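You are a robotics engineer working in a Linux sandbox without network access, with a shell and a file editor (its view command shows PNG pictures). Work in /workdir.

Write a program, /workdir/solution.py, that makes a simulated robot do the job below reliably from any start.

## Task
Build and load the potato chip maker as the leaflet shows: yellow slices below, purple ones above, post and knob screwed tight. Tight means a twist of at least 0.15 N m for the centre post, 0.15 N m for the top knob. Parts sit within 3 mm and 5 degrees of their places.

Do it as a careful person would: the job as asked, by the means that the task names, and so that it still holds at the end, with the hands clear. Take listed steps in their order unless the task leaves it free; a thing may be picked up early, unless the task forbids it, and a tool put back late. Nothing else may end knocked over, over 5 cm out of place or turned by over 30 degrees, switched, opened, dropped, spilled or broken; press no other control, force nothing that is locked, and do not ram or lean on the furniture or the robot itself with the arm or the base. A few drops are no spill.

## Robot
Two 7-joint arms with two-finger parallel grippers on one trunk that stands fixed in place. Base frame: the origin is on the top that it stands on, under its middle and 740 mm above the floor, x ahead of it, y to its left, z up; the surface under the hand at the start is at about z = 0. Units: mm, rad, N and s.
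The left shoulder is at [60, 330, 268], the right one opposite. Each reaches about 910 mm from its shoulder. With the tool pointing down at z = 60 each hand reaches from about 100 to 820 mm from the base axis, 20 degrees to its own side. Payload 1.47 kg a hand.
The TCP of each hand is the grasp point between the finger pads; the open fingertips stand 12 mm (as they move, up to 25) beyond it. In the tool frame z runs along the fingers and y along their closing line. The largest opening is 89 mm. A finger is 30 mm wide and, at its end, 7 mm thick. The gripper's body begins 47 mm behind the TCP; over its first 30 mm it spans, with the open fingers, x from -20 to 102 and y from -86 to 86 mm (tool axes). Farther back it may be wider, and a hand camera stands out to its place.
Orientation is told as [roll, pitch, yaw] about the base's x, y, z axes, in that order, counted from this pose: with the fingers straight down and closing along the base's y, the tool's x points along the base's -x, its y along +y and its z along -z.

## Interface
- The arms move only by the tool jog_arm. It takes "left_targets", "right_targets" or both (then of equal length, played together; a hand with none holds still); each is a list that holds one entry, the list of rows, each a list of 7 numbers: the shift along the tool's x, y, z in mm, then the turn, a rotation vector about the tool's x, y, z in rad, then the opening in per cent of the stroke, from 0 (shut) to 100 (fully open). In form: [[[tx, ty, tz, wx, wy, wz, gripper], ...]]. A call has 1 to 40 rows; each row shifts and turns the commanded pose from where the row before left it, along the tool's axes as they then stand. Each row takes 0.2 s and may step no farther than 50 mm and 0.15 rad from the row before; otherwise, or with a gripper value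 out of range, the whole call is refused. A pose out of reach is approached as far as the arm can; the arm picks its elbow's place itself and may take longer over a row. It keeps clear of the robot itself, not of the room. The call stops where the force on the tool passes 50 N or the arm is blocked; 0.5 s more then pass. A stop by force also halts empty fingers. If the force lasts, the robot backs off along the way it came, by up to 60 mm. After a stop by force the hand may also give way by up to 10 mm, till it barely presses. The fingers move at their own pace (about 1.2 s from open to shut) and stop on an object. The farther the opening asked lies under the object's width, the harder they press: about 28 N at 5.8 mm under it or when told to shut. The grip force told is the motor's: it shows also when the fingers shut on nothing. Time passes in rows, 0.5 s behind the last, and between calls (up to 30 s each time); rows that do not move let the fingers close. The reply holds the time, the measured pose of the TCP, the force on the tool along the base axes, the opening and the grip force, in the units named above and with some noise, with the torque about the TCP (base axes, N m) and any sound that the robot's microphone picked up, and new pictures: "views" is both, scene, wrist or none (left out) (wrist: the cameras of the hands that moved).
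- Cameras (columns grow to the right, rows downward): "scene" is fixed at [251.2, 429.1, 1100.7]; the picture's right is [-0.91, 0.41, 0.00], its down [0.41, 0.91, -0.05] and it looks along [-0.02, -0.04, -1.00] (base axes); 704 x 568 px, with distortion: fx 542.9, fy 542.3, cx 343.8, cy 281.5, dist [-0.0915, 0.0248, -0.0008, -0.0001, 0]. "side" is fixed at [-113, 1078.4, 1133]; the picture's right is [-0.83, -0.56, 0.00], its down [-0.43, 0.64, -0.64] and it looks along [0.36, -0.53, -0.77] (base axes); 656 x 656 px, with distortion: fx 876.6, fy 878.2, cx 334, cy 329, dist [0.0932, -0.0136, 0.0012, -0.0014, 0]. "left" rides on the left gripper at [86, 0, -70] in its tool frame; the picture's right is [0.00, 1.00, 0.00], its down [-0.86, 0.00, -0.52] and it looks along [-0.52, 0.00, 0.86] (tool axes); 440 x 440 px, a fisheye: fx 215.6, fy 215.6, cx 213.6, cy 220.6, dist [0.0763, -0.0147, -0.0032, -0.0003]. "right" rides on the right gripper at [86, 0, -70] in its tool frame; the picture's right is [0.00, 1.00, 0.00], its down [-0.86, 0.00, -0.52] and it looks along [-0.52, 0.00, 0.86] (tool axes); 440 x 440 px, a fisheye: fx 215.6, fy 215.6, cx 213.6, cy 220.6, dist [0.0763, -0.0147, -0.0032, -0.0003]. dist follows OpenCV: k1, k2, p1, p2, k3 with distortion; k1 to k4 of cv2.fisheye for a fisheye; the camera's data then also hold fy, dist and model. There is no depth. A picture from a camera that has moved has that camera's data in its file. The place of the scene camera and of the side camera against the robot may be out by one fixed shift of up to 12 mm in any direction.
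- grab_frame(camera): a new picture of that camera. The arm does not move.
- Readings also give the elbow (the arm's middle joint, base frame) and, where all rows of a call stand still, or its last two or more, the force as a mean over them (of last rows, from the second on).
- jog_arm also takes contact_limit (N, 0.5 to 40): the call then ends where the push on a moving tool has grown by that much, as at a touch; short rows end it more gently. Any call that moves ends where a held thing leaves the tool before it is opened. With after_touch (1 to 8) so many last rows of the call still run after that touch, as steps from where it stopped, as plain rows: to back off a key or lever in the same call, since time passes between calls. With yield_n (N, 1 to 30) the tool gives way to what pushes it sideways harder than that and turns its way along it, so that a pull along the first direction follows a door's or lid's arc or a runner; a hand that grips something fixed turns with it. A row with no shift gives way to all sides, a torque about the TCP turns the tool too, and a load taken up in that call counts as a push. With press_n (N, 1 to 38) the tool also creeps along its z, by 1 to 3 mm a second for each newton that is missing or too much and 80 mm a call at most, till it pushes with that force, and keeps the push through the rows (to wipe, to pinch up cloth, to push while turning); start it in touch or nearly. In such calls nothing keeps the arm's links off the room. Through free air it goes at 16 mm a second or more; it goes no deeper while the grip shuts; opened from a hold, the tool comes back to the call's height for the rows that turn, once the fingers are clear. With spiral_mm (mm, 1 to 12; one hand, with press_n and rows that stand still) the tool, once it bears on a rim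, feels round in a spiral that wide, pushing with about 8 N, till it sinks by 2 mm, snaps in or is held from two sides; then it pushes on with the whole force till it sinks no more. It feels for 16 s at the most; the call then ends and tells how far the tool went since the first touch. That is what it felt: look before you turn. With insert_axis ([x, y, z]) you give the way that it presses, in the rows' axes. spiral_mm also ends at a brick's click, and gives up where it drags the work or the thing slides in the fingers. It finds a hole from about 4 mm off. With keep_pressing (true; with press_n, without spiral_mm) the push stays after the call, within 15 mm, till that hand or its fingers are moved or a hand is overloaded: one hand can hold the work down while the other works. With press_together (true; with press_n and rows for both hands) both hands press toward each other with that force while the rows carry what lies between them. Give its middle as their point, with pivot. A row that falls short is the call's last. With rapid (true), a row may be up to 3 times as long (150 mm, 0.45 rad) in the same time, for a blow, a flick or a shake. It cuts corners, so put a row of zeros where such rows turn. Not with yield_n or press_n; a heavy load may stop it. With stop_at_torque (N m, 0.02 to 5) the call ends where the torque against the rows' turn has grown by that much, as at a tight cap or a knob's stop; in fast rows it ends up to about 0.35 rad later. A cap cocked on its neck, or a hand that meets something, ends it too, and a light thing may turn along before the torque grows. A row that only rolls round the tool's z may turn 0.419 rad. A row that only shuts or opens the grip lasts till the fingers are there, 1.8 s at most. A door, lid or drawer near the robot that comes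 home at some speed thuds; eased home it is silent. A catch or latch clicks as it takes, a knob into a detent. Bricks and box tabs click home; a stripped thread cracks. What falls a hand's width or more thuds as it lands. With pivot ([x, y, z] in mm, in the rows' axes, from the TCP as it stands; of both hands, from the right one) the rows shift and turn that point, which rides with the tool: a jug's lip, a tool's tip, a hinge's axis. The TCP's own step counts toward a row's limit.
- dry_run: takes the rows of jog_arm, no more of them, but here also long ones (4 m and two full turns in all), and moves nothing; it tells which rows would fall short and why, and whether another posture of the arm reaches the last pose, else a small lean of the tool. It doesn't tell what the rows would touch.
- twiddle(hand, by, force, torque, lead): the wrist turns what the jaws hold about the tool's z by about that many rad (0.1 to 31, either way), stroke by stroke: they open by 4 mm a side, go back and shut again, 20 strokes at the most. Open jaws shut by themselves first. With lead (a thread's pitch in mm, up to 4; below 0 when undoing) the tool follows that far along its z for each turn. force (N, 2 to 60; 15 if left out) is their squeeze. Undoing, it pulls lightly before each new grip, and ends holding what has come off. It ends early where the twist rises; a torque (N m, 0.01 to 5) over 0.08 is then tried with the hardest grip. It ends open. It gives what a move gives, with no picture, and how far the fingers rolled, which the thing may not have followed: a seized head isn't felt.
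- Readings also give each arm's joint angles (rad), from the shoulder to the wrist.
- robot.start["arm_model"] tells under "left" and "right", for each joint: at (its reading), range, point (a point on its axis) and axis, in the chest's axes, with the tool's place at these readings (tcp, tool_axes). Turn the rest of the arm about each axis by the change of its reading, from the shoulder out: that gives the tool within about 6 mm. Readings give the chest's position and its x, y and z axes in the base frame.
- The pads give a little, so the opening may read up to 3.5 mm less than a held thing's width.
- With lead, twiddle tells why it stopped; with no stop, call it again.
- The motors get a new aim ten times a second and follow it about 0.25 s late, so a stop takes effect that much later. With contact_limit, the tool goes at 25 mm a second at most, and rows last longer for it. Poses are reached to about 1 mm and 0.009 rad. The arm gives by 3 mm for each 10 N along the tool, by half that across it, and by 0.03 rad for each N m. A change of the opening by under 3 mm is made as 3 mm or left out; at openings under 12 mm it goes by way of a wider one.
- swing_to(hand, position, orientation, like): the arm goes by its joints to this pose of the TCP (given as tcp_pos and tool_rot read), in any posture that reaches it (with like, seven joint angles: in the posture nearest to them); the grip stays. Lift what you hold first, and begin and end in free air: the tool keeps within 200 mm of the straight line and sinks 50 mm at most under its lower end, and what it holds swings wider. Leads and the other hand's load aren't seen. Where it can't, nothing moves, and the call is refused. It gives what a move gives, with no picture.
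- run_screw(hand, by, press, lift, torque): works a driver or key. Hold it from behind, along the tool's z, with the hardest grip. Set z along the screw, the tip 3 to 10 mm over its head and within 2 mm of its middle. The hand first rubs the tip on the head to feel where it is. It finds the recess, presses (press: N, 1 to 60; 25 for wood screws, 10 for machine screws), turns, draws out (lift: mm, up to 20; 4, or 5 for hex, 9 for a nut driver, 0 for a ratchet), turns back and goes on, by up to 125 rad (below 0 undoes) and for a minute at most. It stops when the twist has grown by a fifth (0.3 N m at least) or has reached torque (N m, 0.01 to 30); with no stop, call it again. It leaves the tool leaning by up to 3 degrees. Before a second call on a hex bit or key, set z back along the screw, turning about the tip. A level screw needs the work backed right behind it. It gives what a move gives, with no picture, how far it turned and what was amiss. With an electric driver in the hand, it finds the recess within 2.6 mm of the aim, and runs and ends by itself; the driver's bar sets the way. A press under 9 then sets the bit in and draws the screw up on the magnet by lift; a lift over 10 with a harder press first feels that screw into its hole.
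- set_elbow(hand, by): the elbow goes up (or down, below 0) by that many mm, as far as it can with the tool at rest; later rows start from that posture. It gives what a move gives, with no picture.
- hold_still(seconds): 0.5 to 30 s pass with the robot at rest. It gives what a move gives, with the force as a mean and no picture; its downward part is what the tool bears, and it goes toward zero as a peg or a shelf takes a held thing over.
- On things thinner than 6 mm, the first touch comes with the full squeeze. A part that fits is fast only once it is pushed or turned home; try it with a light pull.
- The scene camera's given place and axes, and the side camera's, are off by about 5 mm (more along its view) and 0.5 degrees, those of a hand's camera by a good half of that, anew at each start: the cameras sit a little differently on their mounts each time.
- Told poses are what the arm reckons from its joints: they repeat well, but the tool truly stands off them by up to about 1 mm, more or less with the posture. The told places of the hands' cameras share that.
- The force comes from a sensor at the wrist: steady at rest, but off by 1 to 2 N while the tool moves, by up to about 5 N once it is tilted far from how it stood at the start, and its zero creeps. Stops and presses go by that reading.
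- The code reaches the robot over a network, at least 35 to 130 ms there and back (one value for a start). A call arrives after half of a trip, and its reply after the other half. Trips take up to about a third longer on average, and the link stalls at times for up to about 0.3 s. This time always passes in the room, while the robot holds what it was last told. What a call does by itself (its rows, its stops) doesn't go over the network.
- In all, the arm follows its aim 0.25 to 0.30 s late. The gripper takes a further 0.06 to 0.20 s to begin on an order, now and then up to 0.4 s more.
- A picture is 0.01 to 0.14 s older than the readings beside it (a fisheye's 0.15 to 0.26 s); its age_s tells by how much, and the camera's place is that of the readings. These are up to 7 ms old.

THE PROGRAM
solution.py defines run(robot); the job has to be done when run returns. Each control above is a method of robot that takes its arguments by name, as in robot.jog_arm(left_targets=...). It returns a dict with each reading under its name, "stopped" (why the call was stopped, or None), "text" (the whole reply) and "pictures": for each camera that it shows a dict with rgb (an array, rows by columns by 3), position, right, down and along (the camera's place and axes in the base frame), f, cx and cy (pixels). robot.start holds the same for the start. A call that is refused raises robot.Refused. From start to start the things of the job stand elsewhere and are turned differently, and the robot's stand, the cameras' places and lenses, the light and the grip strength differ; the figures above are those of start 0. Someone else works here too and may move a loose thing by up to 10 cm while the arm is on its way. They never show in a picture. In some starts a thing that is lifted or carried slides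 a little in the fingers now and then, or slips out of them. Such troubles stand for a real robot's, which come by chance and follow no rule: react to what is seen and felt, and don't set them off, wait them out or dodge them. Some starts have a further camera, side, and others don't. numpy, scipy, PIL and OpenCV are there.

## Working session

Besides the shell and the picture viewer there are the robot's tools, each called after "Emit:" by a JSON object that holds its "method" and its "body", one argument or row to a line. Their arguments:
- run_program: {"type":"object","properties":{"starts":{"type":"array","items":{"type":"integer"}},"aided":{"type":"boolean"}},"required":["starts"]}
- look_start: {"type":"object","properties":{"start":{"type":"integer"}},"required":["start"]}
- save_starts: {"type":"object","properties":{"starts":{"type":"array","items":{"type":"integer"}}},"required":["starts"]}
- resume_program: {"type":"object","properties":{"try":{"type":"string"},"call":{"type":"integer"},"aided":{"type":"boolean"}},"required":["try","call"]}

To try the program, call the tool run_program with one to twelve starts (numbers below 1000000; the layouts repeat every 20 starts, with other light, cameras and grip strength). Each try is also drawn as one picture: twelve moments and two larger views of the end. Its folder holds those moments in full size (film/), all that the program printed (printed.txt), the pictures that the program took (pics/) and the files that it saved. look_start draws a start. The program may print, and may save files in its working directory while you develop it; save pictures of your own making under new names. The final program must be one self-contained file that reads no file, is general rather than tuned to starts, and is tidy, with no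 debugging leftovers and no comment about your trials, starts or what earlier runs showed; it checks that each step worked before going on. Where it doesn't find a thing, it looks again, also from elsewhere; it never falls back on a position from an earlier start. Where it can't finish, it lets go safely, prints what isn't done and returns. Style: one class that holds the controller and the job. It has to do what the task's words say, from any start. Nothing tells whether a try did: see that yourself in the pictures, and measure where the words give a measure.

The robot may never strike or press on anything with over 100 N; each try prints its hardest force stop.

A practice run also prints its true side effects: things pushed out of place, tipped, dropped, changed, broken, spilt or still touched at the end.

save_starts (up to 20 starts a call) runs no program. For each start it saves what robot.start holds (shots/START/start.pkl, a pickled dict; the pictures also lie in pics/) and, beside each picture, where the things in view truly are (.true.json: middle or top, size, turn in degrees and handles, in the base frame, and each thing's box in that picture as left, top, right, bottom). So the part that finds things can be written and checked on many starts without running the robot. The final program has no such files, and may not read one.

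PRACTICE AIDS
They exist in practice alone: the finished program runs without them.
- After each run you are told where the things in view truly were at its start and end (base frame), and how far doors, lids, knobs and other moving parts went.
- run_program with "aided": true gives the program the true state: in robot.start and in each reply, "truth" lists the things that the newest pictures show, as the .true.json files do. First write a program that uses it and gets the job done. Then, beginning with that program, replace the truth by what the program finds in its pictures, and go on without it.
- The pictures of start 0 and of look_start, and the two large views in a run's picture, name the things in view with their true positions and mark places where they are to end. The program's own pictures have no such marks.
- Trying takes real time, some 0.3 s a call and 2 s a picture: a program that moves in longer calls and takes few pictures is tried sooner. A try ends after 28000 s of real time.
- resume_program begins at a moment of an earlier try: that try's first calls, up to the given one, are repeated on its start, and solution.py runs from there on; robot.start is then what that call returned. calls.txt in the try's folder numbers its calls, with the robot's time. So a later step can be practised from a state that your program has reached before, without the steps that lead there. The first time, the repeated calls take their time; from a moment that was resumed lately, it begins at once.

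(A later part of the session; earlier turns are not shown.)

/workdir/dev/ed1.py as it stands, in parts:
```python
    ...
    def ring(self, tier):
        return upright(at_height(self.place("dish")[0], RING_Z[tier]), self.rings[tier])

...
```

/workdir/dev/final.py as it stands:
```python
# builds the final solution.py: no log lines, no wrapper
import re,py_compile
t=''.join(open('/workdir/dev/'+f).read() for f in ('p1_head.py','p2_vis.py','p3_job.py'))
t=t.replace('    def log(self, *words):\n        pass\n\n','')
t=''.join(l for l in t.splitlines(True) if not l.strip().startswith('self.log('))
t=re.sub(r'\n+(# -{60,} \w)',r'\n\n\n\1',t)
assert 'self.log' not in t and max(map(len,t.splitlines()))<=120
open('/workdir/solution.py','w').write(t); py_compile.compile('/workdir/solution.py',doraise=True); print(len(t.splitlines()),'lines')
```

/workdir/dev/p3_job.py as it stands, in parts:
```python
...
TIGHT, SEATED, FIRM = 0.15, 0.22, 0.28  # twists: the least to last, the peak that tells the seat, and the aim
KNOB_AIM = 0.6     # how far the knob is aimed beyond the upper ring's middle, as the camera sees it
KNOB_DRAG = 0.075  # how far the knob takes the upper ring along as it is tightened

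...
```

Emit:
{"method": "run_program", "body": {
  "starts": [950,951,952,953,954,955,956,957,958,959]
}}

```text
start 950: the program ran to its end; ended at 850 s after 542 calls; force stops 0; side effects: none; picture: runs/121_start950/film.png
truly, at the start (base frame, mm): drip dish middle [288.0, 358.0, 21.0], turned 31.0 degrees; slotted ring middle [177.0, -52.0, 13.0], turned -92.0 degrees; yellow potato slice middle [165.0, 613.0, 28.0], turned -89.0 degrees; yellow potato slice middle [209.0, 614.0, 28.0], turned -89.0 degrees; yellow potato slice middle [253.0, 615.0, 28.0], turned -89.0 degrees; yellow potato slice middle [297.0, 616.0, 28.0], turned -89.0 degrees; yellow potato slice middle [341.0, 616.0, 28.0], turned -89.0 degrees; yellow potato slice middle [385.0, 617.0, 28.0], turned -89.0 degrees; slotted ring middle [331.0, 32.0, 13.0], turned -92.0 degrees; purple potato slice middle [163.0, 693.0, 28.0], turned -89.0 degrees; purple potato slice middle [207.0, 694.0, 28.0], turned -89.0 degrees; purple potato slice middle [251.0, 695.0, 28.0], turned -89.0 degrees; purple potato slice middle [295.0, 696.0, 28.0], turned -89.0 degrees; purple potato slice middle [339.0, 696.0, 28.0], turned -89.0 degrees; purple potato slice middle [383.0, 697.0, 28.0], turned -89.0 degrees; centre post middle [340.0, -99.0, 49.0], turned 88.0 degrees
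truly, at the end (base frame, mm): drip dish middle [288.0, 358.0, 21.0], turned 31.0 degrees; slotted ring middle [288.0, 358.0, 95.0], turned -82.0 degrees; yellow potato slice middle [336.0, 340.0, 35.0], turned 159.0 degrees; yellow potato slice middle [328.0, 390.0, 35.0], turned -141.0 degrees; yellow potato slice middle [295.0, 309.0, 35.0], turned 99.0 degrees; yellow potato slice middle [281.0, 407.0, 35.0], turned -82.0 degrees; yellow potato slice middle [248.0, 326.0, 35.0], turned -141.0 degrees; yellow potato slice middle [241.0, 376.0, 35.0], turned 158.0 degrees; slotted ring middle [288.0, 358.0, 19.0], turned -21.0 degrees; purple potato slice middle [336.0, 338.0, 111.0], turned 159.0 degrees; purple potato slice middle [329.0, 389.0, 111.0], turned -142.0 degrees; purple potato slice middle [296.0, 307.0, 111.0], turned 98.0 degrees; purple potato slice middle [280.0, 407.0, 111.0], turned -81.0 degrees; purple potato slice middle [250.0, 327.0, 111.0], turned -142.0 degrees; purple potato slice middle [243.0, 376.0, 111.0], turned 158.0 degrees; centre post middle [288.0, 358.0, 72.0], turned 137.0 degrees
The post is tight at 0.31 N m.
The knob is tight at 0.30 N m.

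start 951: the program ran to its end; ended at 919 s after 593 calls; force stops 0; side effects: none; picture: runs/121_start951/film.png
truly, at the start (base frame, mm): drip dish middle [340.0, 137.0, 21.0], turned 78.0 degrees; slotted ring middle [234.0, -412.0, 13.0], turned -87.0 degrees; yellow potato slice middle [226.0, 325.0, 28.0], turned -88.0 degrees; yellow potato slice middle [270.0, 326.0, 28.0], turned -88.0 degrees; yellow potato slice middle [313.0, 328.0, 28.0], turned -88.0 degrees; yellow potato slice middle [357.0, 329.0, 28.0], turned -88.0 degrees; yellow potato slice middle [401.0, 331.0, 28.0], turned -88.0 degrees; yellow potato slice middle [445.0, 332.0, 28.0], turned -88.0 degrees; slotted ring middle [380.0, -316.0, 13.0], turned -87.0 degrees; purple potato slice middle [223.0, 405.0, 28.0], turned -88.0 degrees; purple potato slice middle [267.0, 406.0, 28.0], turned -88.0 degrees; purple potato slice middle [311.0, 407.0, 28.0], turned -88.0 degrees; purple potato slice middle [355.0, 409.0, 28.0], turned -88.0 degrees; purple potato slice middle [399.0, 410.0, 28.0], turned -88.0 degrees; purple potato slice middle [443.0, 412.0, 28.0], turned -88.0 degrees; centre post middle [401.0, -445.0, 49.0], turned 93.0 degrees
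truly, at the end (base frame, mm): drip dish middle [341.0, 138.0, 21.0], turned 79.0 degrees; slotted ring middle [341.0, 139.0, 19.0], turned -3.0 degrees; yellow potato slice middle [392.0, 136.0, 35.0], turned 177.0 degrees; yellow potato slice middle [362.0, 96.0, 35.0], turned -63.0 degrees; yellow potato slice middle [369.0, 183.0, 35.0], turned 57.0 degrees; yellow potato slice middle [314.0, 97.0, 35.0], turned -123.0 degrees; yellow potato slice middle [318.0, 182.0, 35.0], turned -63.0 degrees; yellow potato slice middle [291.0, 142.0, 35.0], turned -3.0 degrees; slotted ring middle [341.0, 138.0, 95.0], turned -60.0 degrees; purple potato slice middle [365.0, 97.0, 111.0], turned 121.0 degrees; purple potato slice middle [390.0, 139.0, 111.0], turned -180.0 degrees; purple potato slice middle [316.0, 94.0, 111.0], turned 60.0 degrees; purple potato slice middle [366.0, 183.0, 111.0], turned -120.0 degrees; purple potato slice middle [291.0, 138.0, 111.0], turned 180.0 degrees; purple potato slice middle [316.0, 181.0, 111.0], turned 120.0 degrees; centre post middle [341.0, 138.0, 72.0], turned 174.0 degrees
The post is tight at 0.28 N m.
The knob is tight at 0.29 N m.

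start 952: the program ran to its end; ended at 931 s after 589 calls; force stops 0; side effects: none; picture: runs/121_start952/film.png
truly, at the start (base frame, mm): drip dish middle [328.0, 284.0, 21.0], turned 170.0 degrees; slotted ring middle [267.0, -201.0, 13.0], turned -97.0 degrees; yellow potato slice middle [232.0, 568.0, 28.0], turned -96.0 degrees; yellow potato slice middle [276.0, 563.0, 28.0], turned -96.0 degrees; yellow potato slice middle [320.0, 559.0, 28.0], turned -96.0 degrees; yellow potato slice middle [364.0, 554.0, 28.0], turned -96.0 degrees; yellow potato slice middle [407.0, 550.0, 28.0], turned -96.0 degrees; yellow potato slice middle [451.0, 546.0, 28.0], turned -96.0 degrees; slotted ring middle [426.0, -129.0, 13.0], turned -97.0 degrees; purple potato slice middle [240.0, 647.0, 28.0], turned -96.0 degrees; purple potato slice middle [284.0, 643.0, 28.0], turned -96.0 degrees; purple potato slice middle [328.0, 638.0, 28.0], turned -96.0 degrees; purple potato slice middle [372.0, 634.0, 28.0], turned -96.0 degrees; purple potato slice middle [415.0, 630.0, 28.0], turned -96.0 degrees; purple potato slice middle [459.0, 625.0, 28.0], turned -96.0 degrees; centre post middle [426.0, -260.0, 49.0], turned 83.0 degrees
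truly, at the end (base frame, mm): drip dish middle [327.0, 285.0, 21.0], turned 170.0 degrees; slotted ring middle [327.0, 285.0, 95.0], turned -40.0 degrees; yellow potato slice middle [366.0, 252.0, 35.0], turned 141.0 degrees; yellow potato slice middle [374.0, 303.0, 35.0], turned -159.0 degrees; yellow potato slice middle [319.0, 234.0, 35.0], turned 81.0 degrees; yellow potato slice middle [336.0, 334.0, 35.0], turned -99.0 degrees; yellow potato slice middle [282.0, 267.0, 35.0], turned -159.0 degrees; yellow potato slice middle [289.0, 315.0, 35.0], turned 141.0 degrees; slotted ring middle [327.0, 284.0, 19.0], turned -39.0 degrees; purple potato slice middle [375.0, 303.0, 111.0], turned -161.0 degrees; purple potato slice middle [365.0, 253.0, 111.0], turned 140.0 degrees; purple potato slice middle [336.0, 335.0, 111.0], turned -100.0 degrees; purple potato slice middle [319.0, 236.0, 111.0], turned 80.0 degrees; purple potato slice middle [290.0, 318.0, 111.0], turned 140.0 degrees; purple potato slice middle [280.0, 269.0, 111.0], turned -160.0 degrees; centre post middle [327.0, 285.0, 72.0], turned 118.0 degrees
The post is tight at 0.29 N m.
Setback: the upper ring has turned on its stud.
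The knob is tight at 0.37 N m.

start 953: the program ran to its end; ended at 962 s after 608 calls; force stops 0; side effects: none; picture: runs/121_start953/film.png
truly, at the start (base frame, mm): drip dish middle [332.0, 117.0, 21.0], turned -17.0 degrees; slotted ring middle [226.0, -305.0, 13.0], turned -91.0 degrees; yellow potato slice middle [230.0, 373.0, 28.0], turned -75.0 degrees; yellow potato slice middle [273.0, 384.0, 28.0], turned -75.0 degrees; yellow potato slice middle [315.0, 395.0, 28.0], turned -75.0 degrees; yellow potato slice middle [358.0, 407.0, 28.0], turned -75.0 degrees; yellow potato slice middle [400.0, 418.0, 28.0], turned -75.0 degrees; yellow potato slice middle [443.0, 429.0, 28.0], turned -75.0 degrees; slotted ring middle [378.0, -218.0, 13.0], turned -91.0 degrees; purple potato slice middle [210.0, 450.0, 28.0], turned -75.0 degrees; purple potato slice middle [252.0, 461.0, 28.0], turned -75.0 degrees; purple potato slice middle [295.0, 473.0, 28.0], turned -75.0 degrees; purple potato slice middle [337.0, 484.0, 28.0], turned -75.0 degrees; purple potato slice middle [380.0, 495.0, 28.0], turned -75.0 degrees; purple potato slice middle [422.0, 507.0, 28.0], turned -75.0 degrees; centre post middle [390.0, -348.0, 49.0], turned 89.0 degrees
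truly, at the end (base frame, mm): drip dish middle [332.0, 116.0, 21.0], turned -18.0 degrees; slotted ring middle [333.0, 116.0, 19.0], turned -68.0 degrees; yellow potato slice middle [352.0, 69.0, 35.0], turned 112.0 degrees; yellow potato slice middle [384.0, 109.0, 35.0], turned -8.0 degrees; yellow potato slice middle [303.0, 77.0, 35.0], turned -127.0 degrees; yellow potato slice middle [363.0, 154.0, 35.0], turned 52.0 degrees; yellow potato slice middle [283.0, 123.0, 35.0], turned -8.0 degrees; yellow potato slice middle [314.0, 163.0, 35.0], turned -68.0 degrees; slotted ring middle [332.0, 116.0, 95.0], turned -67.0 degrees; purple potato slice middle [353.0, 69.0, 111.0], turned 113.0 degrees; purple potato slice middle [383.0, 110.0, 111.0], turned 173.0 degrees; purple potato slice middle [302.0, 75.0, 111.0], turned 53.0 degrees; purple potato slice middle [363.0, 157.0, 111.0], turned -127.0 degrees; purple potato slice middle [284.0, 122.0, 111.0], turned 172.0 degrees; purple potato slice middle [313.0, 161.0, 111.0], turned 112.0 degrees; centre post middle [332.0, 116.0, 72.0], turned 137.0 degrees
The post is tight at 0.46 N m.
Setback: the knob was moved.
The knob is tight at 0.28 N m.

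start 954: the program ran to its end; ended at 945 s after 573 calls; force stops 0; side effects: none; picture: runs/121_start954/film.png
truly, at the start (base frame, mm): drip dish middle [328.0, 3.0, 21.0], turned -93.0 degrees; slotted ring middle [236.0, -413.0, 13.0], turned -90.0 degrees; yellow potato slice middle [240.0, 294.0, 28.0], turned -85.0 degrees; yellow potato slice middle [284.0, 298.0, 28.0], turned -85.0 degrees; yellow potato slice middle [328.0, 302.0, 28.0], turned -85.0 degrees; yellow potato slice middle [372.0, 306.0, 28.0], turned -85.0 degrees; yellow potato slice middle [416.0, 310.0, 28.0], turned -85.0 degrees; yellow potato slice middle [459.0, 314.0, 28.0], turned -85.0 degrees; slotted ring middle [386.0, -322.0, 13.0], turned -90.0 degrees; purple potato slice middle [233.0, 374.0, 28.0], turned -85.0 degrees; purple potato slice middle [277.0, 378.0, 28.0], turned -85.0 degrees; purple potato slice middle [321.0, 382.0, 28.0], turned -85.0 degrees; purple potato slice middle [364.0, 386.0, 28.0], turned -85.0 degrees; purple potato slice middle [408.0, 390.0, 28.0], turned -85.0 degrees; purple potato slice middle [452.0, 394.0, 28.0], turned -85.0 degrees; centre post middle [401.0, -452.0, 49.0], turned 90.0 degrees
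truly, at the end (base frame, mm): drip dish middle [328.0, 4.0, 21.0], turned -93.0 degrees; slotted ring middle [328.0, 4.0, 19.0], turned -20.0 degrees; yellow potato slice middle [337.0, -46.0, 35.0], turned -80.0 degrees; yellow potato slice middle [374.0, -12.0, 35.0], turned -21.0 degrees; yellow potato slice middle [290.0, -27.0, 35.0], turned -141.0 degrees; yellow potato slice middle [366.0, 35.0, 35.0], turned 39.0 degrees; yellow potato slice middle [280.0, 22.0, 35.0], turned -20.0 degrees; yellow potato slice middle [319.0, 54.0, 35.0], turned -81.0 degrees; slotted ring middle [328.0, 5.0, 95.0], turned -19.0 degrees; purple potato slice middle [336.0, -43.0, 111.0], turned -79.0 degrees; purple potato slice middle [377.0, -12.0, 111.0], turned 161.0 degrees; purple potato slice middle [290.0, -28.0, 111.0], turned 40.0 degrees; purple potato slice middle [367.0, 38.0, 111.0], turned -139.0 degrees; purple potato slice middle [283.0, 21.0, 111.0], turned 161.0 degrees; purple potato slice middle [319.0, 53.0, 111.0], turned 101.0 degrees; centre post middle [328.0, 4.0, 72.0], turned 171.0 degrees
The post is tight at 0.35 N m.
The knob is tight at 0.28 N m.

start 955: the program ran to its end; ended at 870 s after 545 calls; force stops 0; side effects: none; picture: runs/121_start955/film.png
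truly, at the start (base frame, mm): drip dish middle [348.0, 321.0, 21.0], turned -76.0 degrees; slotted ring middle [248.0, -60.0, 13.0], turned -92.0 degrees; yellow potato slice middle [235.0, 613.0, 28.0], turned -97.0 degrees; yellow potato slice middle [278.0, 607.0, 28.0], turned -97.0 degrees; yellow potato slice middle [322.0, 602.0, 28.0], turned -97.0 degrees; yellow potato slice middle [366.0, 597.0, 28.0], turned -97.0 degrees; yellow potato slice middle [409.0, 592.0, 28.0], turned -97.0 degrees; yellow potato slice middle [453.0, 587.0, 28.0], turned -97.0 degrees; slotted ring middle [402.0, 25.0, 13.0], turned -92.0 degrees; purple potato slice middle [244.0, 692.0, 28.0], turned -97.0 degrees; purple potato slice middle [288.0, 687.0, 28.0], turned -97.0 degrees; purple potato slice middle [331.0, 682.0, 28.0], turned -97.0 degrees; purple potato slice middle [375.0, 676.0, 28.0], turned -97.0 degrees; purple potato slice middle [419.0, 671.0, 28.0], turned -97.0 degrees; purple potato slice middle [462.0, 666.0, 28.0], turned -97.0 degrees; centre post middle [412.0, -106.0, 49.0], turned 88.0 degrees
truly, at the end (base frame, mm): drip dish middle [348.0, 321.0, 21.0], turned -77.0 degrees; slotted ring middle [349.0, 321.0, 19.0], turned -31.0 degrees; yellow potato slice middle [392.0, 295.0, 35.0], turned 149.0 degrees; yellow potato slice middle [394.0, 346.0, 35.0], turned -152.0 degrees; yellow potato slice middle [349.0, 271.0, 35.0], turned 89.0 degrees; yellow potato slice middle [350.0, 372.0, 35.0], turned -91.0 degrees; yellow potato slice middle [307.0, 298.0, 35.0], turned -151.0 degrees; yellow potato slice middle [308.0, 347.0, 35.0], turned 149.0 degrees; slotted ring middle [348.0, 321.0, 95.0], turned -32.0 degrees; purple potato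 slice middle [390.0, 295.0, 111.0], turned 148.0 degrees; purple potato slice middle [392.0, 345.0, 111.0], turned -152.0 degrees; purple potato slice middle [346.0, 271.0, 111.0], turned 88.0 degrees; purple potato slice middle [350.0, 372.0, 111.0], turned -92.0 degrees; purple potato slice middle [306.0, 347.0, 111.0], turned 148.0 degrees; purple potato slice middle [305.0, 298.0, 111.0], turned -151.0 degrees; centre post middle [348.0, 321.0, 72.0], turned 137.0 degrees
The post is tight at 0.29 N m.
The knob is tight at 0.33 N m.

start 956: the program ran to its end; ended at 849 s after 545 calls; force stops 0; side effects: none; picture: runs/121_start956/film.png
truly, at the start (base frame, mm): drip dish middle [286.0, 307.0, 21.0], turned -11.0 degrees; slotted ring middle [167.0, -130.0, 13.0], turned -88.0 degrees; yellow potato slice middle [179.0, 522.0, 28.0], turned -81.0 degrees; yellow potato slice middle [222.0, 529.0, 28.0], turned -81.0 degrees; yellow potato slice middle [266.0, 536.0, 28.0], turned -81.0 degrees; yellow potato slice middle [309.0, 543.0, 28.0], turned -81.0 degrees; yellow potato slice middle [353.0, 550.0, 28.0], turned -81.0 degrees; yellow potato slice middle [396.0, 557.0, 28.0], turned -81.0 degrees; slotted ring middle [315.0, -36.0, 13.0], turned -88.0 degrees; purple potato slice middle [166.0, 601.0, 28.0], turned -81.0 degrees; purple potato slice middle [210.0, 608.0, 28.0], turned -81.0 degrees; purple potato slice middle [253.0, 615.0, 28.0], turned -81.0 degrees; purple potato slice middle [297.0, 622.0, 28.0], turned -81.0 degrees; purple potato slice middle [340.0, 629.0, 28.0], turned -81.0 degrees; purple potato slice middle [383.0, 636.0, 28.0], turned -81.0 degrees; centre post middle [334.0, -165.0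, 49.0], turned 92.0 degrees
truly, at the end (base frame, mm): drip dish middle [285.0, 308.0, 21.0], turned -11.0 degrees; slotted ring middle [286.0, 308.0, 95.0], turned -98.0 degrees; yellow potato slice middle [328.0, 277.0, 35.0], turned 146.0 degrees; yellow potato slice middle [332.0, 328.0, 35.0], turned -155.0 degrees; yellow potato slice middle [282.0, 257.0, 35.0], turned 85.0 degrees; yellow potato slice middle [290.0, 358.0, 35.0], turned -95.0 degrees; yellow potato slice middle [239.0, 285.0, 35.0], turned -154.0 degrees; yellow potato slice middle [244.0, 337.0, 35.0], turned 145.0 degrees; slotted ring middle [286.0, 307.0, 19.0], turned -34.0 degrees; purple potato slice middle [334.0, 328.0, 111.0], turned -158.0 degrees; purple potato slice middle [327.0, 276.0, 111.0], turned 142.0 degrees; purple potato slice middle [293.0, 358.0, 111.0], turned -98.0 degrees; purple potato slice middle [279.0, 257.0, 111.0], turned 82.0 degrees; purple potato slice middle [247.0, 339.0, 111.0], turned 142.0 degrees; purple potato slice middle [241.0, 290.0, 111.0], turned -158.0 degrees; centre post middle [285.0, 308.0, 72.0], turned 141.0 degrees
The post is tight at 0.28 N m.
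The knob is tight at 0.32 N m.

start 957: the program ran to its end; ended at 896 s after 569 calls; force stops 0; side effects: none; picture: runs/121_start957/film.png
truly, at the start (base frame, mm): drip dish middle [362.0, -145.0, 21.0], turned -93.0 degrees; slotted ring middle [225.0, -593.0, 13.0], turned -83.0 degrees; yellow potato slice middle [232.0, 170.0, 28.0], turned -99.0 degrees; yellow potato slice middle [276.0, 163.0, 28.0], turned -99.0 degrees; yellow potato slice middle [319.0, 156.0, 28.0], turned -99.0 degrees; yellow potato slice middle [363.0, 149.0, 28.0], turned -99.0 degrees; yellow potato slice middle [406.0, 142.0, 28.0], turned -99.0 degrees; yellow potato slice middle [450.0, 135.0, 28.0], turned -99.0 degrees; slotted ring middle [363.0, -486.0, 13.0], turned -83.0 degrees; purple potato slice middle [245.0, 249.0, 28.0], turned -99.0 degrees; purple potato slice middle [289.0, 242.0, 28.0], turned -99.0 degrees; purple potato slice middle [332.0, 235.0, 28.0], turned -99.0 degrees; purple potato slice middle [375.0, 228.0, 28.0], turned -99.0 degrees; purple potato slice middle [419.0, 221.0, 28.0], turned -99.0 degrees; purple potato slice middle [462.0, 214.0, 28.0], turned -99.0 degrees; centre post middle [393.0, -613.0, 49.0], turned 97.0 degrees
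truly, at the end (base frame, mm): drip dish middle [360.0, -146.0, 21.0], turned -93.0 degrees; slotted ring middle [361.0, -146.0, 19.0], turned -27.0 degrees; yellow potato slice middle [365.0, -194.0, 35.0], turned -87.0 degrees; yellow potato slice middle [404.0, -167.0, 35.0], turned -27.0 degrees; yellow potato slice middle [319.0, -173.0, 35.0], turned 34.0 degrees; yellow potato slice middle [402.0, -119.0, 35.0], turned 33.0 degrees; yellow potato slice middle [316.0, -123.0, 35.0], turned -26.0 degrees; yellow potato slice middle [358.0, -96.0, 35.0], turned -86.0 degrees; slotted ring middle [360.0, -147.0, 95.0], turned -27.0 degrees; purple potato slice middle [363.0, -198.0, 111.0], turned -86.0 degrees; purple potato slice middle [403.0, -168.0, 111.0], turned -27.0 degrees; purple potato slice middle [317.0, -175.0, 111.0], turned 33.0 degrees; purple potato slice middle [400.0, -120.0, 111.0], turned 33.0 degrees; purple potato slice middle [314.0, -123.0, 111.0], turned -27.0 degrees; purple potato slice middle [358.0, -95.0, 111.0], turned -87.0 degrees; centre post middle [360.0, -146.0, 72.0], turned 146.0 degrees
The post is tight at 0.34 N m.
The knob is tight at 0.31 N m.

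start 958: the program ran to its end; ended at 919 s after 575 calls; force stops 0; side effects: none; picture: runs/121_start958/film.png
truly, at the start (base frame, mm): drip dish middle [343.0, 99.0, 21.0], turned 169.0 degrees; slotted ring middle [255.0, -406.0, 13.0], turned -92.0 degrees; yellow potato slice middle [244.0, 330.0, 28.0], turned -86.0 degrees; yellow potato slice middle [288.0, 333.0, 28.0], turned -86.0 degrees; yellow potato slice middle [332.0, 337.0, 28.0], turned -86.0 degrees; yellow potato slice middle [376.0, 340.0, 28.0], turned -86.0 degrees; yellow potato slice middle [419.0, 343.0, 28.0], turned -86.0 degrees; yellow potato slice middle [463.0, 347.0, 28.0], turned -86.0 degrees; slotted ring middle [407.0, -321.0, 13.0], turned -92.0 degrees; purple potato slice middle [238.0, 410.0, 28.0], turned -86.0 degrees; purple potato slice middle [282.0, 413.0, 28.0], turned -86.0 degrees; purple potato slice middle [326.0, 416.0, 28.0], turned -86.0 degrees; purple potato slice middle [370.0, 420.0, 28.0], turned -86.0 degrees; purple potato slice middle [413.0, 423.0, 28.0], turned -86.0 degrees; purple potato slice middle [457.0, 426.0, 28.0], turned -86.0 degrees; centre post middle [418.0, -451.0, 49.0], turned 88.0 degrees
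truly, at the end (base frame, mm): drip dish middle [342.0, 99.0, 21.0], turned 170.0 degrees; slotted ring middle [343.0, 98.0, 19.0], turned -9.0 degrees; yellow potato slice middle [362.0, 52.0, 35.0], turned 112.0 degrees; yellow potato slice middle [391.0, 91.0, 35.0], turned -8.0 degrees; yellow potato slice middle [313.0, 61.0, 35.0], turned -128.0 degrees; yellow potato slice middle [373.0, 136.0, 35.0], turned 51.0 degrees; yellow potato slice middle [294.0, 106.0, 35.0], turned -9.0 degrees; yellow potato slice middle [326.0, 145.0, 35.0], turned -69.0 degrees; slotted ring middle [343.0, 99.0, 95.0], turned -9.0 degrees; purple potato slice middle [361.0, 54.0, 111.0], turned 112.0 degrees; purple potato slice middle [395.0, 91.0, 111.0], turned 172.0 degrees; purple potato slice middle [312.0, 58.0, 111.0], turned 51.0 degrees; purple potato slice middle [375.0, 139.0, 111.0], turned -129.0 degrees; purple potato slice middle [295.0, 106.0, 111.0], turned 171.0 degrees; purple potato slice middle [326.0, 144.0, 111.0], turned 111.0 degrees; centre post middle [342.0, 99.0, 72.0], turned 169.0 degrees
The post is tight at 0.30 N m.
The knob is tight at 0.33 N m.

start 959: the program ran to its end; ended at 1029 s after 631 calls; force stops 0; side effects: none; picture: runs/121_start959/film.png
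truly, at the start (base frame, mm): drip dish middle [324.0, 249.0, 21.0], turned 168.0 degrees; slotted ring middle [233.0, -208.0, 13.0], turned -94.0 degrees; yellow potato slice middle [232.0, 548.0, 28.0], turned -84.0 degrees; yellow potato slice middle [275.0, 553.0, 28.0], turned -84.0 degrees; yellow potato slice middle [319.0, 557.0, 28.0], turned -84.0 degrees; yellow potato slice middle [363.0, 562.0, 28.0], turned -84.0 degrees; yellow potato slice middle [407.0, 566.0, 28.0], turned -84.0 degrees; yellow potato slice middle [450.0, 571.0, 28.0], turned -84.0 degrees; slotted ring middle [390.0, -129.0, 13.0], turned -94.0 degrees; purple potato slice middle [223.0, 628.0, 28.0], turned -84.0 degrees; purple potato slice middle [267.0, 632.0, 28.0], turned -84.0 degrees; purple potato slice middle [311.0, 637.0, 28.0], turned -84.0 degrees; purple potato slice middle [355.0, 641.0, 28.0], turned -84.0 degrees; purple potato slice middle [399.0, 646.0, 28.0], turned -84.0 degrees; purple potato slice middle [442.0, 650.0, 28.0], turned -84.0 degrees; centre post middle [395.0, -260.0, 49.0], turned 86.0 degrees
truly, at the end (base frame, mm): drip dish middle [324.0, 250.0, 21.0], turned 168.0 degrees; slotted ring middle [324.0, 249.0, 95.0], turned -49.0 degrees; yellow potato slice middle [358.0, 215.0, 35.0], turned 134.0 degrees; yellow potato slice middle [373.0, 263.0, 35.0], turned -166.0 degrees; yellow potato slice middle [337.0, 300.0, 35.0], turned -106.0 degrees; yellow potato slice middle [310.0, 205.0, 35.0], turned 73.0 degrees; yellow potato slice middle [276.0, 240.0, 35.0], turned -166.0 degrees; yellow potato slice middle [289.0, 287.0, 35.0], turned 134.0 degrees; slotted ring middle [323.0, 251.0, 19.0], turned -46.0 degrees; purple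 potato slice middle [374.0, 260.0, 111.0], turned -169.0 degrees; purple potato slice middle [358.0, 212.0, 111.0], turned 131.0 degrees; purple potato slice middle [341.0, 297.0, 111.0], turned -109.0 degrees; purple potato slice middle [308.0, 201.0, 111.0], turned 71.0 degrees; purple potato slice middle [292.0, 287.0, 111.0], turned 131.0 degrees; purple potato slice middle [276.0, 241.0, 111.0], turned -169.0 degrees; centre post middle [324.0, 250.0, 72.0], turned 105.0 degrees
Setback: the yellow slice slipped out of the fingers.
The post is tight at 0.37 N m.
The knob is tight at 0.29 N m.
```

```bash
cd /workdir; cat > dev/meas.py <<'EOF'
import numpy as np,sys
w=lambda a,p:(a+p/2)%p-p/2
for line in sys.stdin:
    if not line.strip(): continue
    s,*parts=line.split('|'); out=[]; yaws=[]
    for part in parts:
        v=np.array(part.split(),float); ring=v[:3]; sl=v[3:].reshape(-1,2); yaws.append(ring[2])
        a=np.radians(ring[2]+60*np.arange(6)); u=np.c_[np.cos(a),np.sin(a)]; d=sl[:,None]-(ring[:2]+50*u)
        k=np.linalg.norm(d,axis=2).argmin(1); o=d[np.arange(6),k]; t=u[k,0]*o[:,1]-u[k,1]*o[:,0]
        out.append(f"slots {len(set(k))} off {np.linalg.norm(o,axis=1).max():.1f} tang "+' '.join(f'{x:+.1f}' for x in t))
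    print(s,' | '.join(out),'| skew',w(yaws[1]-yaws[0],60))
EOF
python3 dev/meas.py <<'EOF'
950|288 358 -21 336 340 328 390 295 309 281 407 248 326 241 376|288 358 -82 336 338 329 389 296 307 280 407 250 327 243 376
951|341 139 -3 392 136 362 96 369 183 314 97 318 182 291 142|341 138 -60 365 97 390 139 316 94 366 183 291 138 316 181
952|327 284 -39 366 252 374 303 319 234 336 334 282 267 289 315|327 285 -40 375 303 365 253 336 335 319 236 290 318 280 269
953|333 116 -68 352 69 384 109 303 77 363 154 283 123 314 163|332 116 -67 353 69 383 110 302 75 363 157 284 122 313 161
954|328 4 -20 337 -46 374 -12 290 -27 366 35 280 22 319 54|328 5 -19 336 -43 377 -12 290 -28 367 38 283 21 319 53
955|349 321 -31 392 295 394 346 349 271 350 372 307 298 308 347|348 321 -32 390 295 392 345 346 271 350 372 306 347 305 298
956|286 307 -34 328 277 332 328 282 257 290 358 239 285 244 337|286 308 -98 334 328 327 276 293 358 279 257 247 339 241 290
957|361 -146 -27 365 -194 404 -167 319 -173 402 -119 316 -123 358 -96|360 -147 -27 363 -198 403 -168 317 -175 400 -120 314 -123 358 -95
958|343 98 -9 362 52 391 91 313 61 373 136 294 106 326 145|343 99 -9 361 54 395 91 312 58 375 139 295 106 326 144
959|323 251 -46 358 215 373 263 337 300 310 205 276 240 289 287|324 249 -49 374 260 358 212 341 297 308 201 292 287 276 241
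940|323 311 -34 365 283 369 333 326 361 319 260 279 290 282 338|322 312 -32 364 286 367 335 321 262 325 361 278 289 280 338
941|347 354 -19 395 337 386 388 357 305 337 404 311 321 302 369|346 353 -15 396 340 382 389 360 304 334 400 311 318 298 366
943|284 332 -29 328 308 327 358 285 281 282 383 239 305 239 357|283 332 -29 328 308 327 358 285 281 283 383 241 307 241 356
944|343 2 -20 351 -49 389 -16 304 -30 381 35 334 50 297 18|343 2 -19 353 -46 391 -15 305 -31 382 36 297 17 333 49
945|280 146 -68 299 99 330 138 249 106 312 186 232 152 263 191|281 146 -67 300 99 331 139 251 106 312 187 233 152 262 191
946|289 -123 33 292 -171 332 -145 246 -150 330 -96 245 -100 286 -73|289 -123 -23 295 -172 333 -142 247 -154 328 -95 242 -103 283 -72
947|339 -74 35 344 -125 384 -94 298 -102 379 -45 294 -53 334 -24|338 -74 -24 343 -125 385 -95 296 -104 377 -45 291 -52 333 -22
948|329 0 -21 377 -18 337 -48 367 31 292 -30 321 51 282 18|330 2 -19 339 -46 378 -15 291 -32 368 35 283 17 320 49
949|357 194 -52 389 154 408 202 339 147 376 242 309 188 328 233|356 193 -52 388 153 407 201 337 145 375 242 306 187 327 232
EOF
```

```text
950 slots 6 off 1.3 tang +0.4 -0.3 -0.8 -0.8 -0.3 +0.0 | slots 6 off 2.1 tang -0.6 -0.8 +0.8 +1.1 +1.0 +0.2 | skew -1.0
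951 slots 6 off 2.3 tang -0.3 -0.8 +0.5 +0.2 +1.0 -0.4 | slots 6 off 2.5 tang +0.3 +1.0 +0.3 +0.8 -0.0 +0.2 | skew 3.0
952 slots 6 off 1.9 tang -0.3 +0.9 -0.1 -1.1 -0.3 -0.2 | slots 6 off 1.6 tang +0.5 -0.1 -0.2 +0.6 -1.5 -1.0 | skew -1.0
953 slots 6 off 1.6 tang +0.0 +0.2 +0.4 -0.2 +0.0 +0.0 | slots 6 off 1.8 tang +1.0 +0.3 +0.7 -0.1 -0.1 -0.1 | skew 1.0
954 slots 6 off 1.5 tang +0.2 +0.7 -0.7 -0.7 -0.5 +0.2 | slots 6 off 2.3 tang -1.3 -0.1 -0.0 -0.7 -0.5 -0.3 | skew 1.0
955 slots 6 off 2.1 tang -0.1 +0.0 +0.9 -0.1 -0.2 -1.2 | slots 6 off 1.2 tang +0.2 +0.5 -0.3 -0.2 +0.2 +0.1 | skew -1.0
956 slots 6 off 2.1 tang -1.4 -1.3 -0.5 -0.4 -0.8 -1.4 | slots 6 off 2.1 tang +0.6 +0.0 +0.0 +0.2 -0.4 -0.2 | skew -4.0
957 slots 6 off 2.4 tang +1.5 +0.8 -0.2 +0.3 -0.1 +0.4 | slots 6 off 2.3 tang +0.3 +0.8 +0.1 +0.9 -0.5 -0.7 | skew 0.0
958 slots 6 off 2.4 tang +1.3 +0.6 -0.0 +0.6 -0.2 -1.0 | slots 6 off 2.6 tang +0.7 +0.2 +1.7 +0.3 +0.6 -0.3 | skew 0.0
959 slots 6 off 2.2 tang +0.2 -0.5 +0.0 +0.2 -0.7 -0.6 | slots 6 off 1.9 tang +1.3 +1.4 -0.4 +0.5 -0.8 -1.3 | skew -3.0
940 slots 6 off 1.3 tang +0.3 -0.4 +0.5 -0.4 -0.4 +0.5 | slots 6 off 1.6 tang +0.2 -0.8 +0.7 -1.3 -0.3 +0.2 | skew 2.0
941 slots 6 off 2.6 tang -0.4 +0.1 +0.5 +0.3 +1.3 +0.5 | slots 6 off 1.7 tang +0.4 +0.0 +0.8 -0.6 -0.0 -0.1 | skew 4.0
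943 slots 6 off 2.5 tang +0.3 +0.1 +0.1 +1.1 -0.0 -0.0 | slots 6 off 1.7 tang +0.8 -0.4 +1.1 -0.9 -0.2 -0.6 | skew 0.0
944 slots 6 off 1.9 tang -1.0 -1.2 -0.6 +0.9 +0.5 +0.7 | slots 6 off 2.1 tang +0.7 -0.4 -0.0 +0.1 +0.8 +0.8 | skew 1.0
945 slots 6 off 2.2 tang +0.0 -1.0 +0.2 -0.6 +0.7 -1.1 | slots 6 off 1.6 tang -0.9 -0.9 +0.1 -0.1 -0.1 -0.1 | skew 1.0
946 slots 6 off 2.0 tang +0.5 -0.1 -0.8 +0.3 -0.5 +0.4 | slots 6 off 2.3 tang -0.0 -0.3 -0.5 -1.1 -0.0 -0.3 | skew 4.0
947 slots 6 off 1.4 tang +0.5 +0.9 -0.6 +0.8 -0.0 +0.6 | slots 6 off 2.3 tang -0.4 -0.1 -0.4 +0.5 -1.0 -0.5 | skew 1.0
948 slots 6 off 2.4 tang +0.4 +0.4 +0.2 +0.0 -0.1 +0.0 | slots 6 off 2.1 tang -0.3 -0.4 +0.1 -0.0 +1.1 +0.8 | skew 2.0
949 slots 6 off 1.8 tang +0.6 +0.8 +0.9 +0.4 -0.7 -1.2 | slots 6 off 2.7 tang +0.6 +0.8 +0.4 +0.7 -1.0 -1.2 | skew 0.0
```

```bash
cd /workdir; cat > dev/ends_data.txt <<'EOF'
950|288 358 -21 336 340 328 390 295 309 281 407 248 326 241 376|288 358 -82 336 338 329 389 296 307 280 407 250 327 243 376
951|341 139 -3 392 136 362 96 369 183 314 97 318 182 291 142|341 138 -60 365 97 390 139 316 94 366 183 291 138 316 181
952|327 284 -39 366 252 374 303 319 234 336 334 282 267 289 315|327 285 -40 375 303 365 253 336 335 319 236 290 318 280 269
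953|333 116 -68 352 69 384 109 303 77 363 154 283 123 314 163|332 116 -67 353 69 383 110 302 75 363 157 284 122 313 161
954|328 4 -20 337 -46 374 -12 290 -27 366 35 280 22 319 54|328 5 -19 336 -43 377 -12 290 -28 367 38 283 21 319 53
955|349 321 -31 392 295 394 346 349 271 350 372 307 298 308 347|348 321 -32 390 295 392 345 346 271 350 372 306 347 305 298
956|286 307 -34 328 277 332 328 282 257 290 358 239 285 244 337|286 308 -98 334 328 327 276 293 358 279 257 247 339 241 290
957|361 -146 -27 365 -194 404 -167 319 -173 402 -119 316 -123 358 -96|360 -147 -27 363 -198 403 -168 317 -175 400 -120 314 -123 358 -95
958|343 98 -9 362 52 391 91 313 61 373 136 294 106 326 145|343 99 -9 361 54 395 91 312 58 375 139 295 106 326 144
959|323 251 -46 358 215 373 263 337 300 310 205 276 240 289 287|324 249 -49 374 260 358 212 341 297 308 201 292 287 276 241
940|323 311 -34 365 283 369 333 326 361 319 260 279 290 282 338|322 312 -32 364 286 367 335 321 262 325 361 278 289 280 338
941|347 354 -19 395 337 386 388 357 305 337 404 311 321 302 369|346 353 -15 396 340 382 389 360 304 334 400 311 318 298 366
943|284 332 -29 328 308 327 358 285 281 282 383 239 305 239 357|283 332 -29 328 308 327 358 285 281 283 383 241 307 241 356
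944|343 2 -20 351 -49 389 -16 304 -30 381 35 334 50 297 18|343 2 -19 353 -46 391 -15 305 -31 382 36 297 17 333 49
945|280 146 -68 299 99 330 138 249 106 312 186 232 152 263 191|281 146 -67 300 99 331 139 251 106 312 187 233 152 262 191
946|289 -123 33 292 -171 332 -145 246 -150 330 -96 245 -100 286 -73|289 -123 -23 295 -172 333 -142 247 -154 328 -95 242 -103 283 -72
947|339 -74 35 344 -125 384 -94 298 -102 379 -45 294 -53 334 -24|338 -74 -24 343 -125 385 -95 296 -104 377 -45 291 -52 333 -22
948|329 0 -21 377 -18 337 -48 367 31 292 -30 321 51 282 18|330 2 -19 339 -46 378 -15 291 -32 368 35 283 17 320 49
949|357 194 -52 389 154 408 202 339 147 376 242 309 188 328 233|356 193 -52 388 153 407 201 337 145 375 242 306 187 327 232
EOF
python3 - <<'EOF'
import numpy as np
rows=[]
for line in open('/workdir/dev/ends_data.txt'):
    s,*parts=line.split('|'); out=[]
    for tier,part in enumerate(parts):
        v=np.array(part.split(),float); ring=v[:3]; sl=v[3:].reshape(-1,2)
        a=np.radians(ring[2]+60*np.arange(6)); u=np.c_[np.cos(a),np.sin(a)]; d=sl[:,None]-(ring[:2]+50*u)
        k=np.linalg.norm(d,axis=2).argmin(1); o=d[np.arange(6),k]; r=(u[k]*o).sum(1)
        sh=np.array([60,330.]); ang=(np.degrees(a[k]-np.arctan2(*(ring[:2]-sh)[::-1]))+180)%360-180
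        order=np.argsort(ang); out.append(' '.join(f'{ang[i]:+4.0f}:{r[i]:+.1f}' for i in order))
        rows+=[(tier,ang[i],r[i]) for i in range(6)]
    print(s,' | '.join(out))
R=np.array(rows)
for t in (0,1):
    for c in range(-150,180,60):
        m=(R[:,0]==t)&(abs(R[:,1]-c)<30); print(t,c,m.sum(),R[m,2].mean().round(2),R[m,2].std().round(2))
EOF
sed -n '/^def held_middle/,/^def slices_in/p' dev/p2_vis.py | head -3; grep -n "RING_SLOTS =" -A2 dev/*.py | head
```

```text
950 -148:+1.2  -88:-0.5  -28:+1.3  +32:+1.2  +92:-0.5 +152:+0.3 | -149:-1.0  -89:+1.6  -29:+2.0  +31:+1.4  +91:-0.4 +151:-1.5
951 -149:+0.1  -89:-0.1  -29:-2.2  +31:+1.1  +91:+2.2 +151:-1.2 | -146:+0.0  -86:+0.6  -26:-2.5  +34:-1.0  +94:+1.5 +154:-0.3
952 -149:-1.9  -89:+0.6  -29:+0.4  +31:+0.7  +91:+0.8 +151:-1.0 | -150:-0.4  -90:-0.4  -30:-0.3  +30:+1.3  +90:+0.8 +150:-0.4
953 -150:+0.5  -90:-0.8  -30:+0.7  +30:+1.5  +90:-1.6 +150:+0.7 | -149:-1.6  -89:+0.8  -29:+1.5  +31:+1.4  +91:+1.4 +151:-1.2
954 -149:+1.3  -89:-1.0  -29:+0.8  +31:-1.3  +91:-1.0 +151:+0.8 | -149:-2.2  -89:+0.3  -29:-1.4  +31:+1.9  +91:+1.1 +151:-1.2
955 -149:-2.1  -89:-0.0  -29:+0.2  +31:+1.5  +91:+1.0 +151:-1.5 | -150:-1.2  -90:+0.0  -30:-0.6  +30:+0.1  +90:+1.0 +150:-0.6
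956 -148:+1.9  -88:+0.2  -28:+1.6  +32:+0.6  +92:+1.2 +152:+1.6 | -152:-1.5  -92:+1.5  -32:+2.0  +28:+2.0  +88:+0.5 +148:-0.2
957 -149:+0.5  -89:-0.1  -29:-1.9  +31:-2.2  +91:-0.9 +151:+0.1 | -149:+1.9  -89:+1.3  -29:+1.1  +31:-2.2  +91:-1.7 +151:+2.0
958 -150:-0.4  -90:-2.4  -30:-0.2  +30:-1.5  +90:-1.6 +150:-0.0 | -150:-1.5  -90:+1.4  -30:-1.5  +30:+2.6  +90:+1.2 +150:-1.9
959 -149:-1.7  -89:-2.2  -29:+0.2  +31:+1.4  +91:+1.0 +151:-0.5 | -152:-1.4  -92:+0.6  -32:+0.2  +28:+1.2  +88:+0.9 +148:-0.3
940 -150:-1.2  -90:+1.2  -30:+0.5  +30:+1.0  +90:+0.1 +150:-0.9 | -148:-0.4  -88:+0.0  -28:-0.6  +32:+0.5  +92:-0.9 +152:-0.6
941 -144:-1.2  -84:+0.0  -24:+0.9  +36:+1.7  +96:+1.0 +156:-2.6 | -140:-0.5  -80:+1.0  -20:+1.7  +40:+0.9 +100:-1.5 +160:-0.3
943 -150:+2.5  -90:+1.0  -30:+0.1  +30:+0.2  +90:+1.0 +150:+1.5 | -150:-1.1  -90:+1.0  -30:+1.0  +30:+1.1  +90:+1.0 +150:-1.6
944 -151:-1.3  -91:+0.4  -31:+1.6  +29:-0.6  +89:+0.3 +149:-1.2 | -150:-1.6  -90:+0.3  -30:-1.0  +30:+0.9  +90:+1.7 +150:-2.0
945 -148:-1.6  -88:+0.6  -28:+0.7  +32:+0.6  +92:+1.2 +152:-1.9 | -147:-1.6  -87:-0.0  -27:+0.7  +33:+0.5  +93:+1.4 +153:-1.2
946 -144:-0.4  -84:+0.8  -24:-1.9  +36:-1.7  +96:-0.9 +156:+0.1 | -140:+1.1  -80:+2.2  -20:-0.6  +40:-2.1 +100:-2.0 +160:+1.4
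947 -150:-0.3  -90:-0.4  -30:+1.2  +30:-0.8  +90:-0.6 +150:+0.2 | -149:+1.9  -89:+1.6  -29:+1.2  +31:+1.5  +91:-1.4 +151:+2.2
948 -150:+0.3  -90:-2.4  -30:-1.3  +30:+1.3  +90:-1.0 +150:+1.6 | -148:-0.7  -88:+1.7  -28:-1.2  +32:+0.9  +92:+0.3 +152:-2.0
949 -147:-1.6  -87:+0.3  -27:+1.2  +33:+1.6  +93:+1.6 +153:-1.4 | -147:+0.3  -87:+1.6  -27:+1.2  +33:+1.6  +93:+2.5 +153:-1.4
0 -150 19 -0.29 1.32
0 -90 19 -0.24 1.05
0 -30 19 0.21 1.16
0 30 19 0.34 1.23
0 90 19 0.17 1.11
0 150 19 -0.27 1.18
1 -150 19 -0.61 1.16
1 -90 19 0.91 0.71
1 -30 19 0.15 1.3
1 30 19 0.76 1.23
1 90 19 0.39 1.29
1 150 19 -0.58 1.22
def held_middle(view, tool, middle, colour):
    """Where the middle of a slice is that shows edge-on between the fingers, and may have slid down."""
    sights = middle - np.arange(-1.5, 12, 0.25)[:, None] * UP - view.pose[0]
dev/ed3.py:26:V.rep('''RING_SLOTS = [''','''RACK_BODY = np.array([[x * RACK_HALF[0], y * RACK_HALF[1], z]
dev/ed3.py-27-                      for z in (0, RACK_H) for x, y in ((1, 1), (-1, 1), (-1, -1), (1, -1))])
dev/ed3.py-28-RACK_SLOTS = [upright([x, 44.0 * (k - 2.5), RACK_SLICE_Z]) for x in (-40, 40) for k in range(6)]
dev/ed3.py:29:RING_SLOTS = [''')
dev/ed3.py-30-H.rep('''RACK_SLOTS = np.array([[x, 44.0 * (k - 2.5), RACK_SLICE_Z] for x in (-40, 40) for k in range(6)])
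dev/ed3.py-31-''','')
--
dev/final_v1.py:305:RING_SLOTS = [upright(SLOT_AT * heading(k * SIXTH) + (PLATE_H + SLICE_R) * UP, k * SIXTH) for k in range(6)]
dev/final_v1.py-306-
dev/final_v1.py-307-
```

```bash
cd /workdir; sed -i 's/^KNOB_AIM = 0.6     # /KNOB_AIM = 0.6    # /; s/^KNOB_DRAG = 0.075  # /KNOB_DRAG = 0.08  # /' dev/p3_job.py; python3 dev/final.py && cp solution.py dev/final_v9.py; diff dev/final_v8.py dev/final_v9.py
```

```text
1708 lines
699,700c699,700
< KNOB_AIM = 0.6     # how far the knob is aimed beyond the upper ring's middle, as the camera sees it
< KNOB_DRAG = 0.075  # how far the knob takes the upper ring along as it is tightened
---
> KNOB_AIM = 0.6    # how far the knob is aimed beyond the upper ring's middle, as the camera sees it
> KNOB_DRAG = 0.08  # how far the knob takes the upper ring along as it is tightened
```

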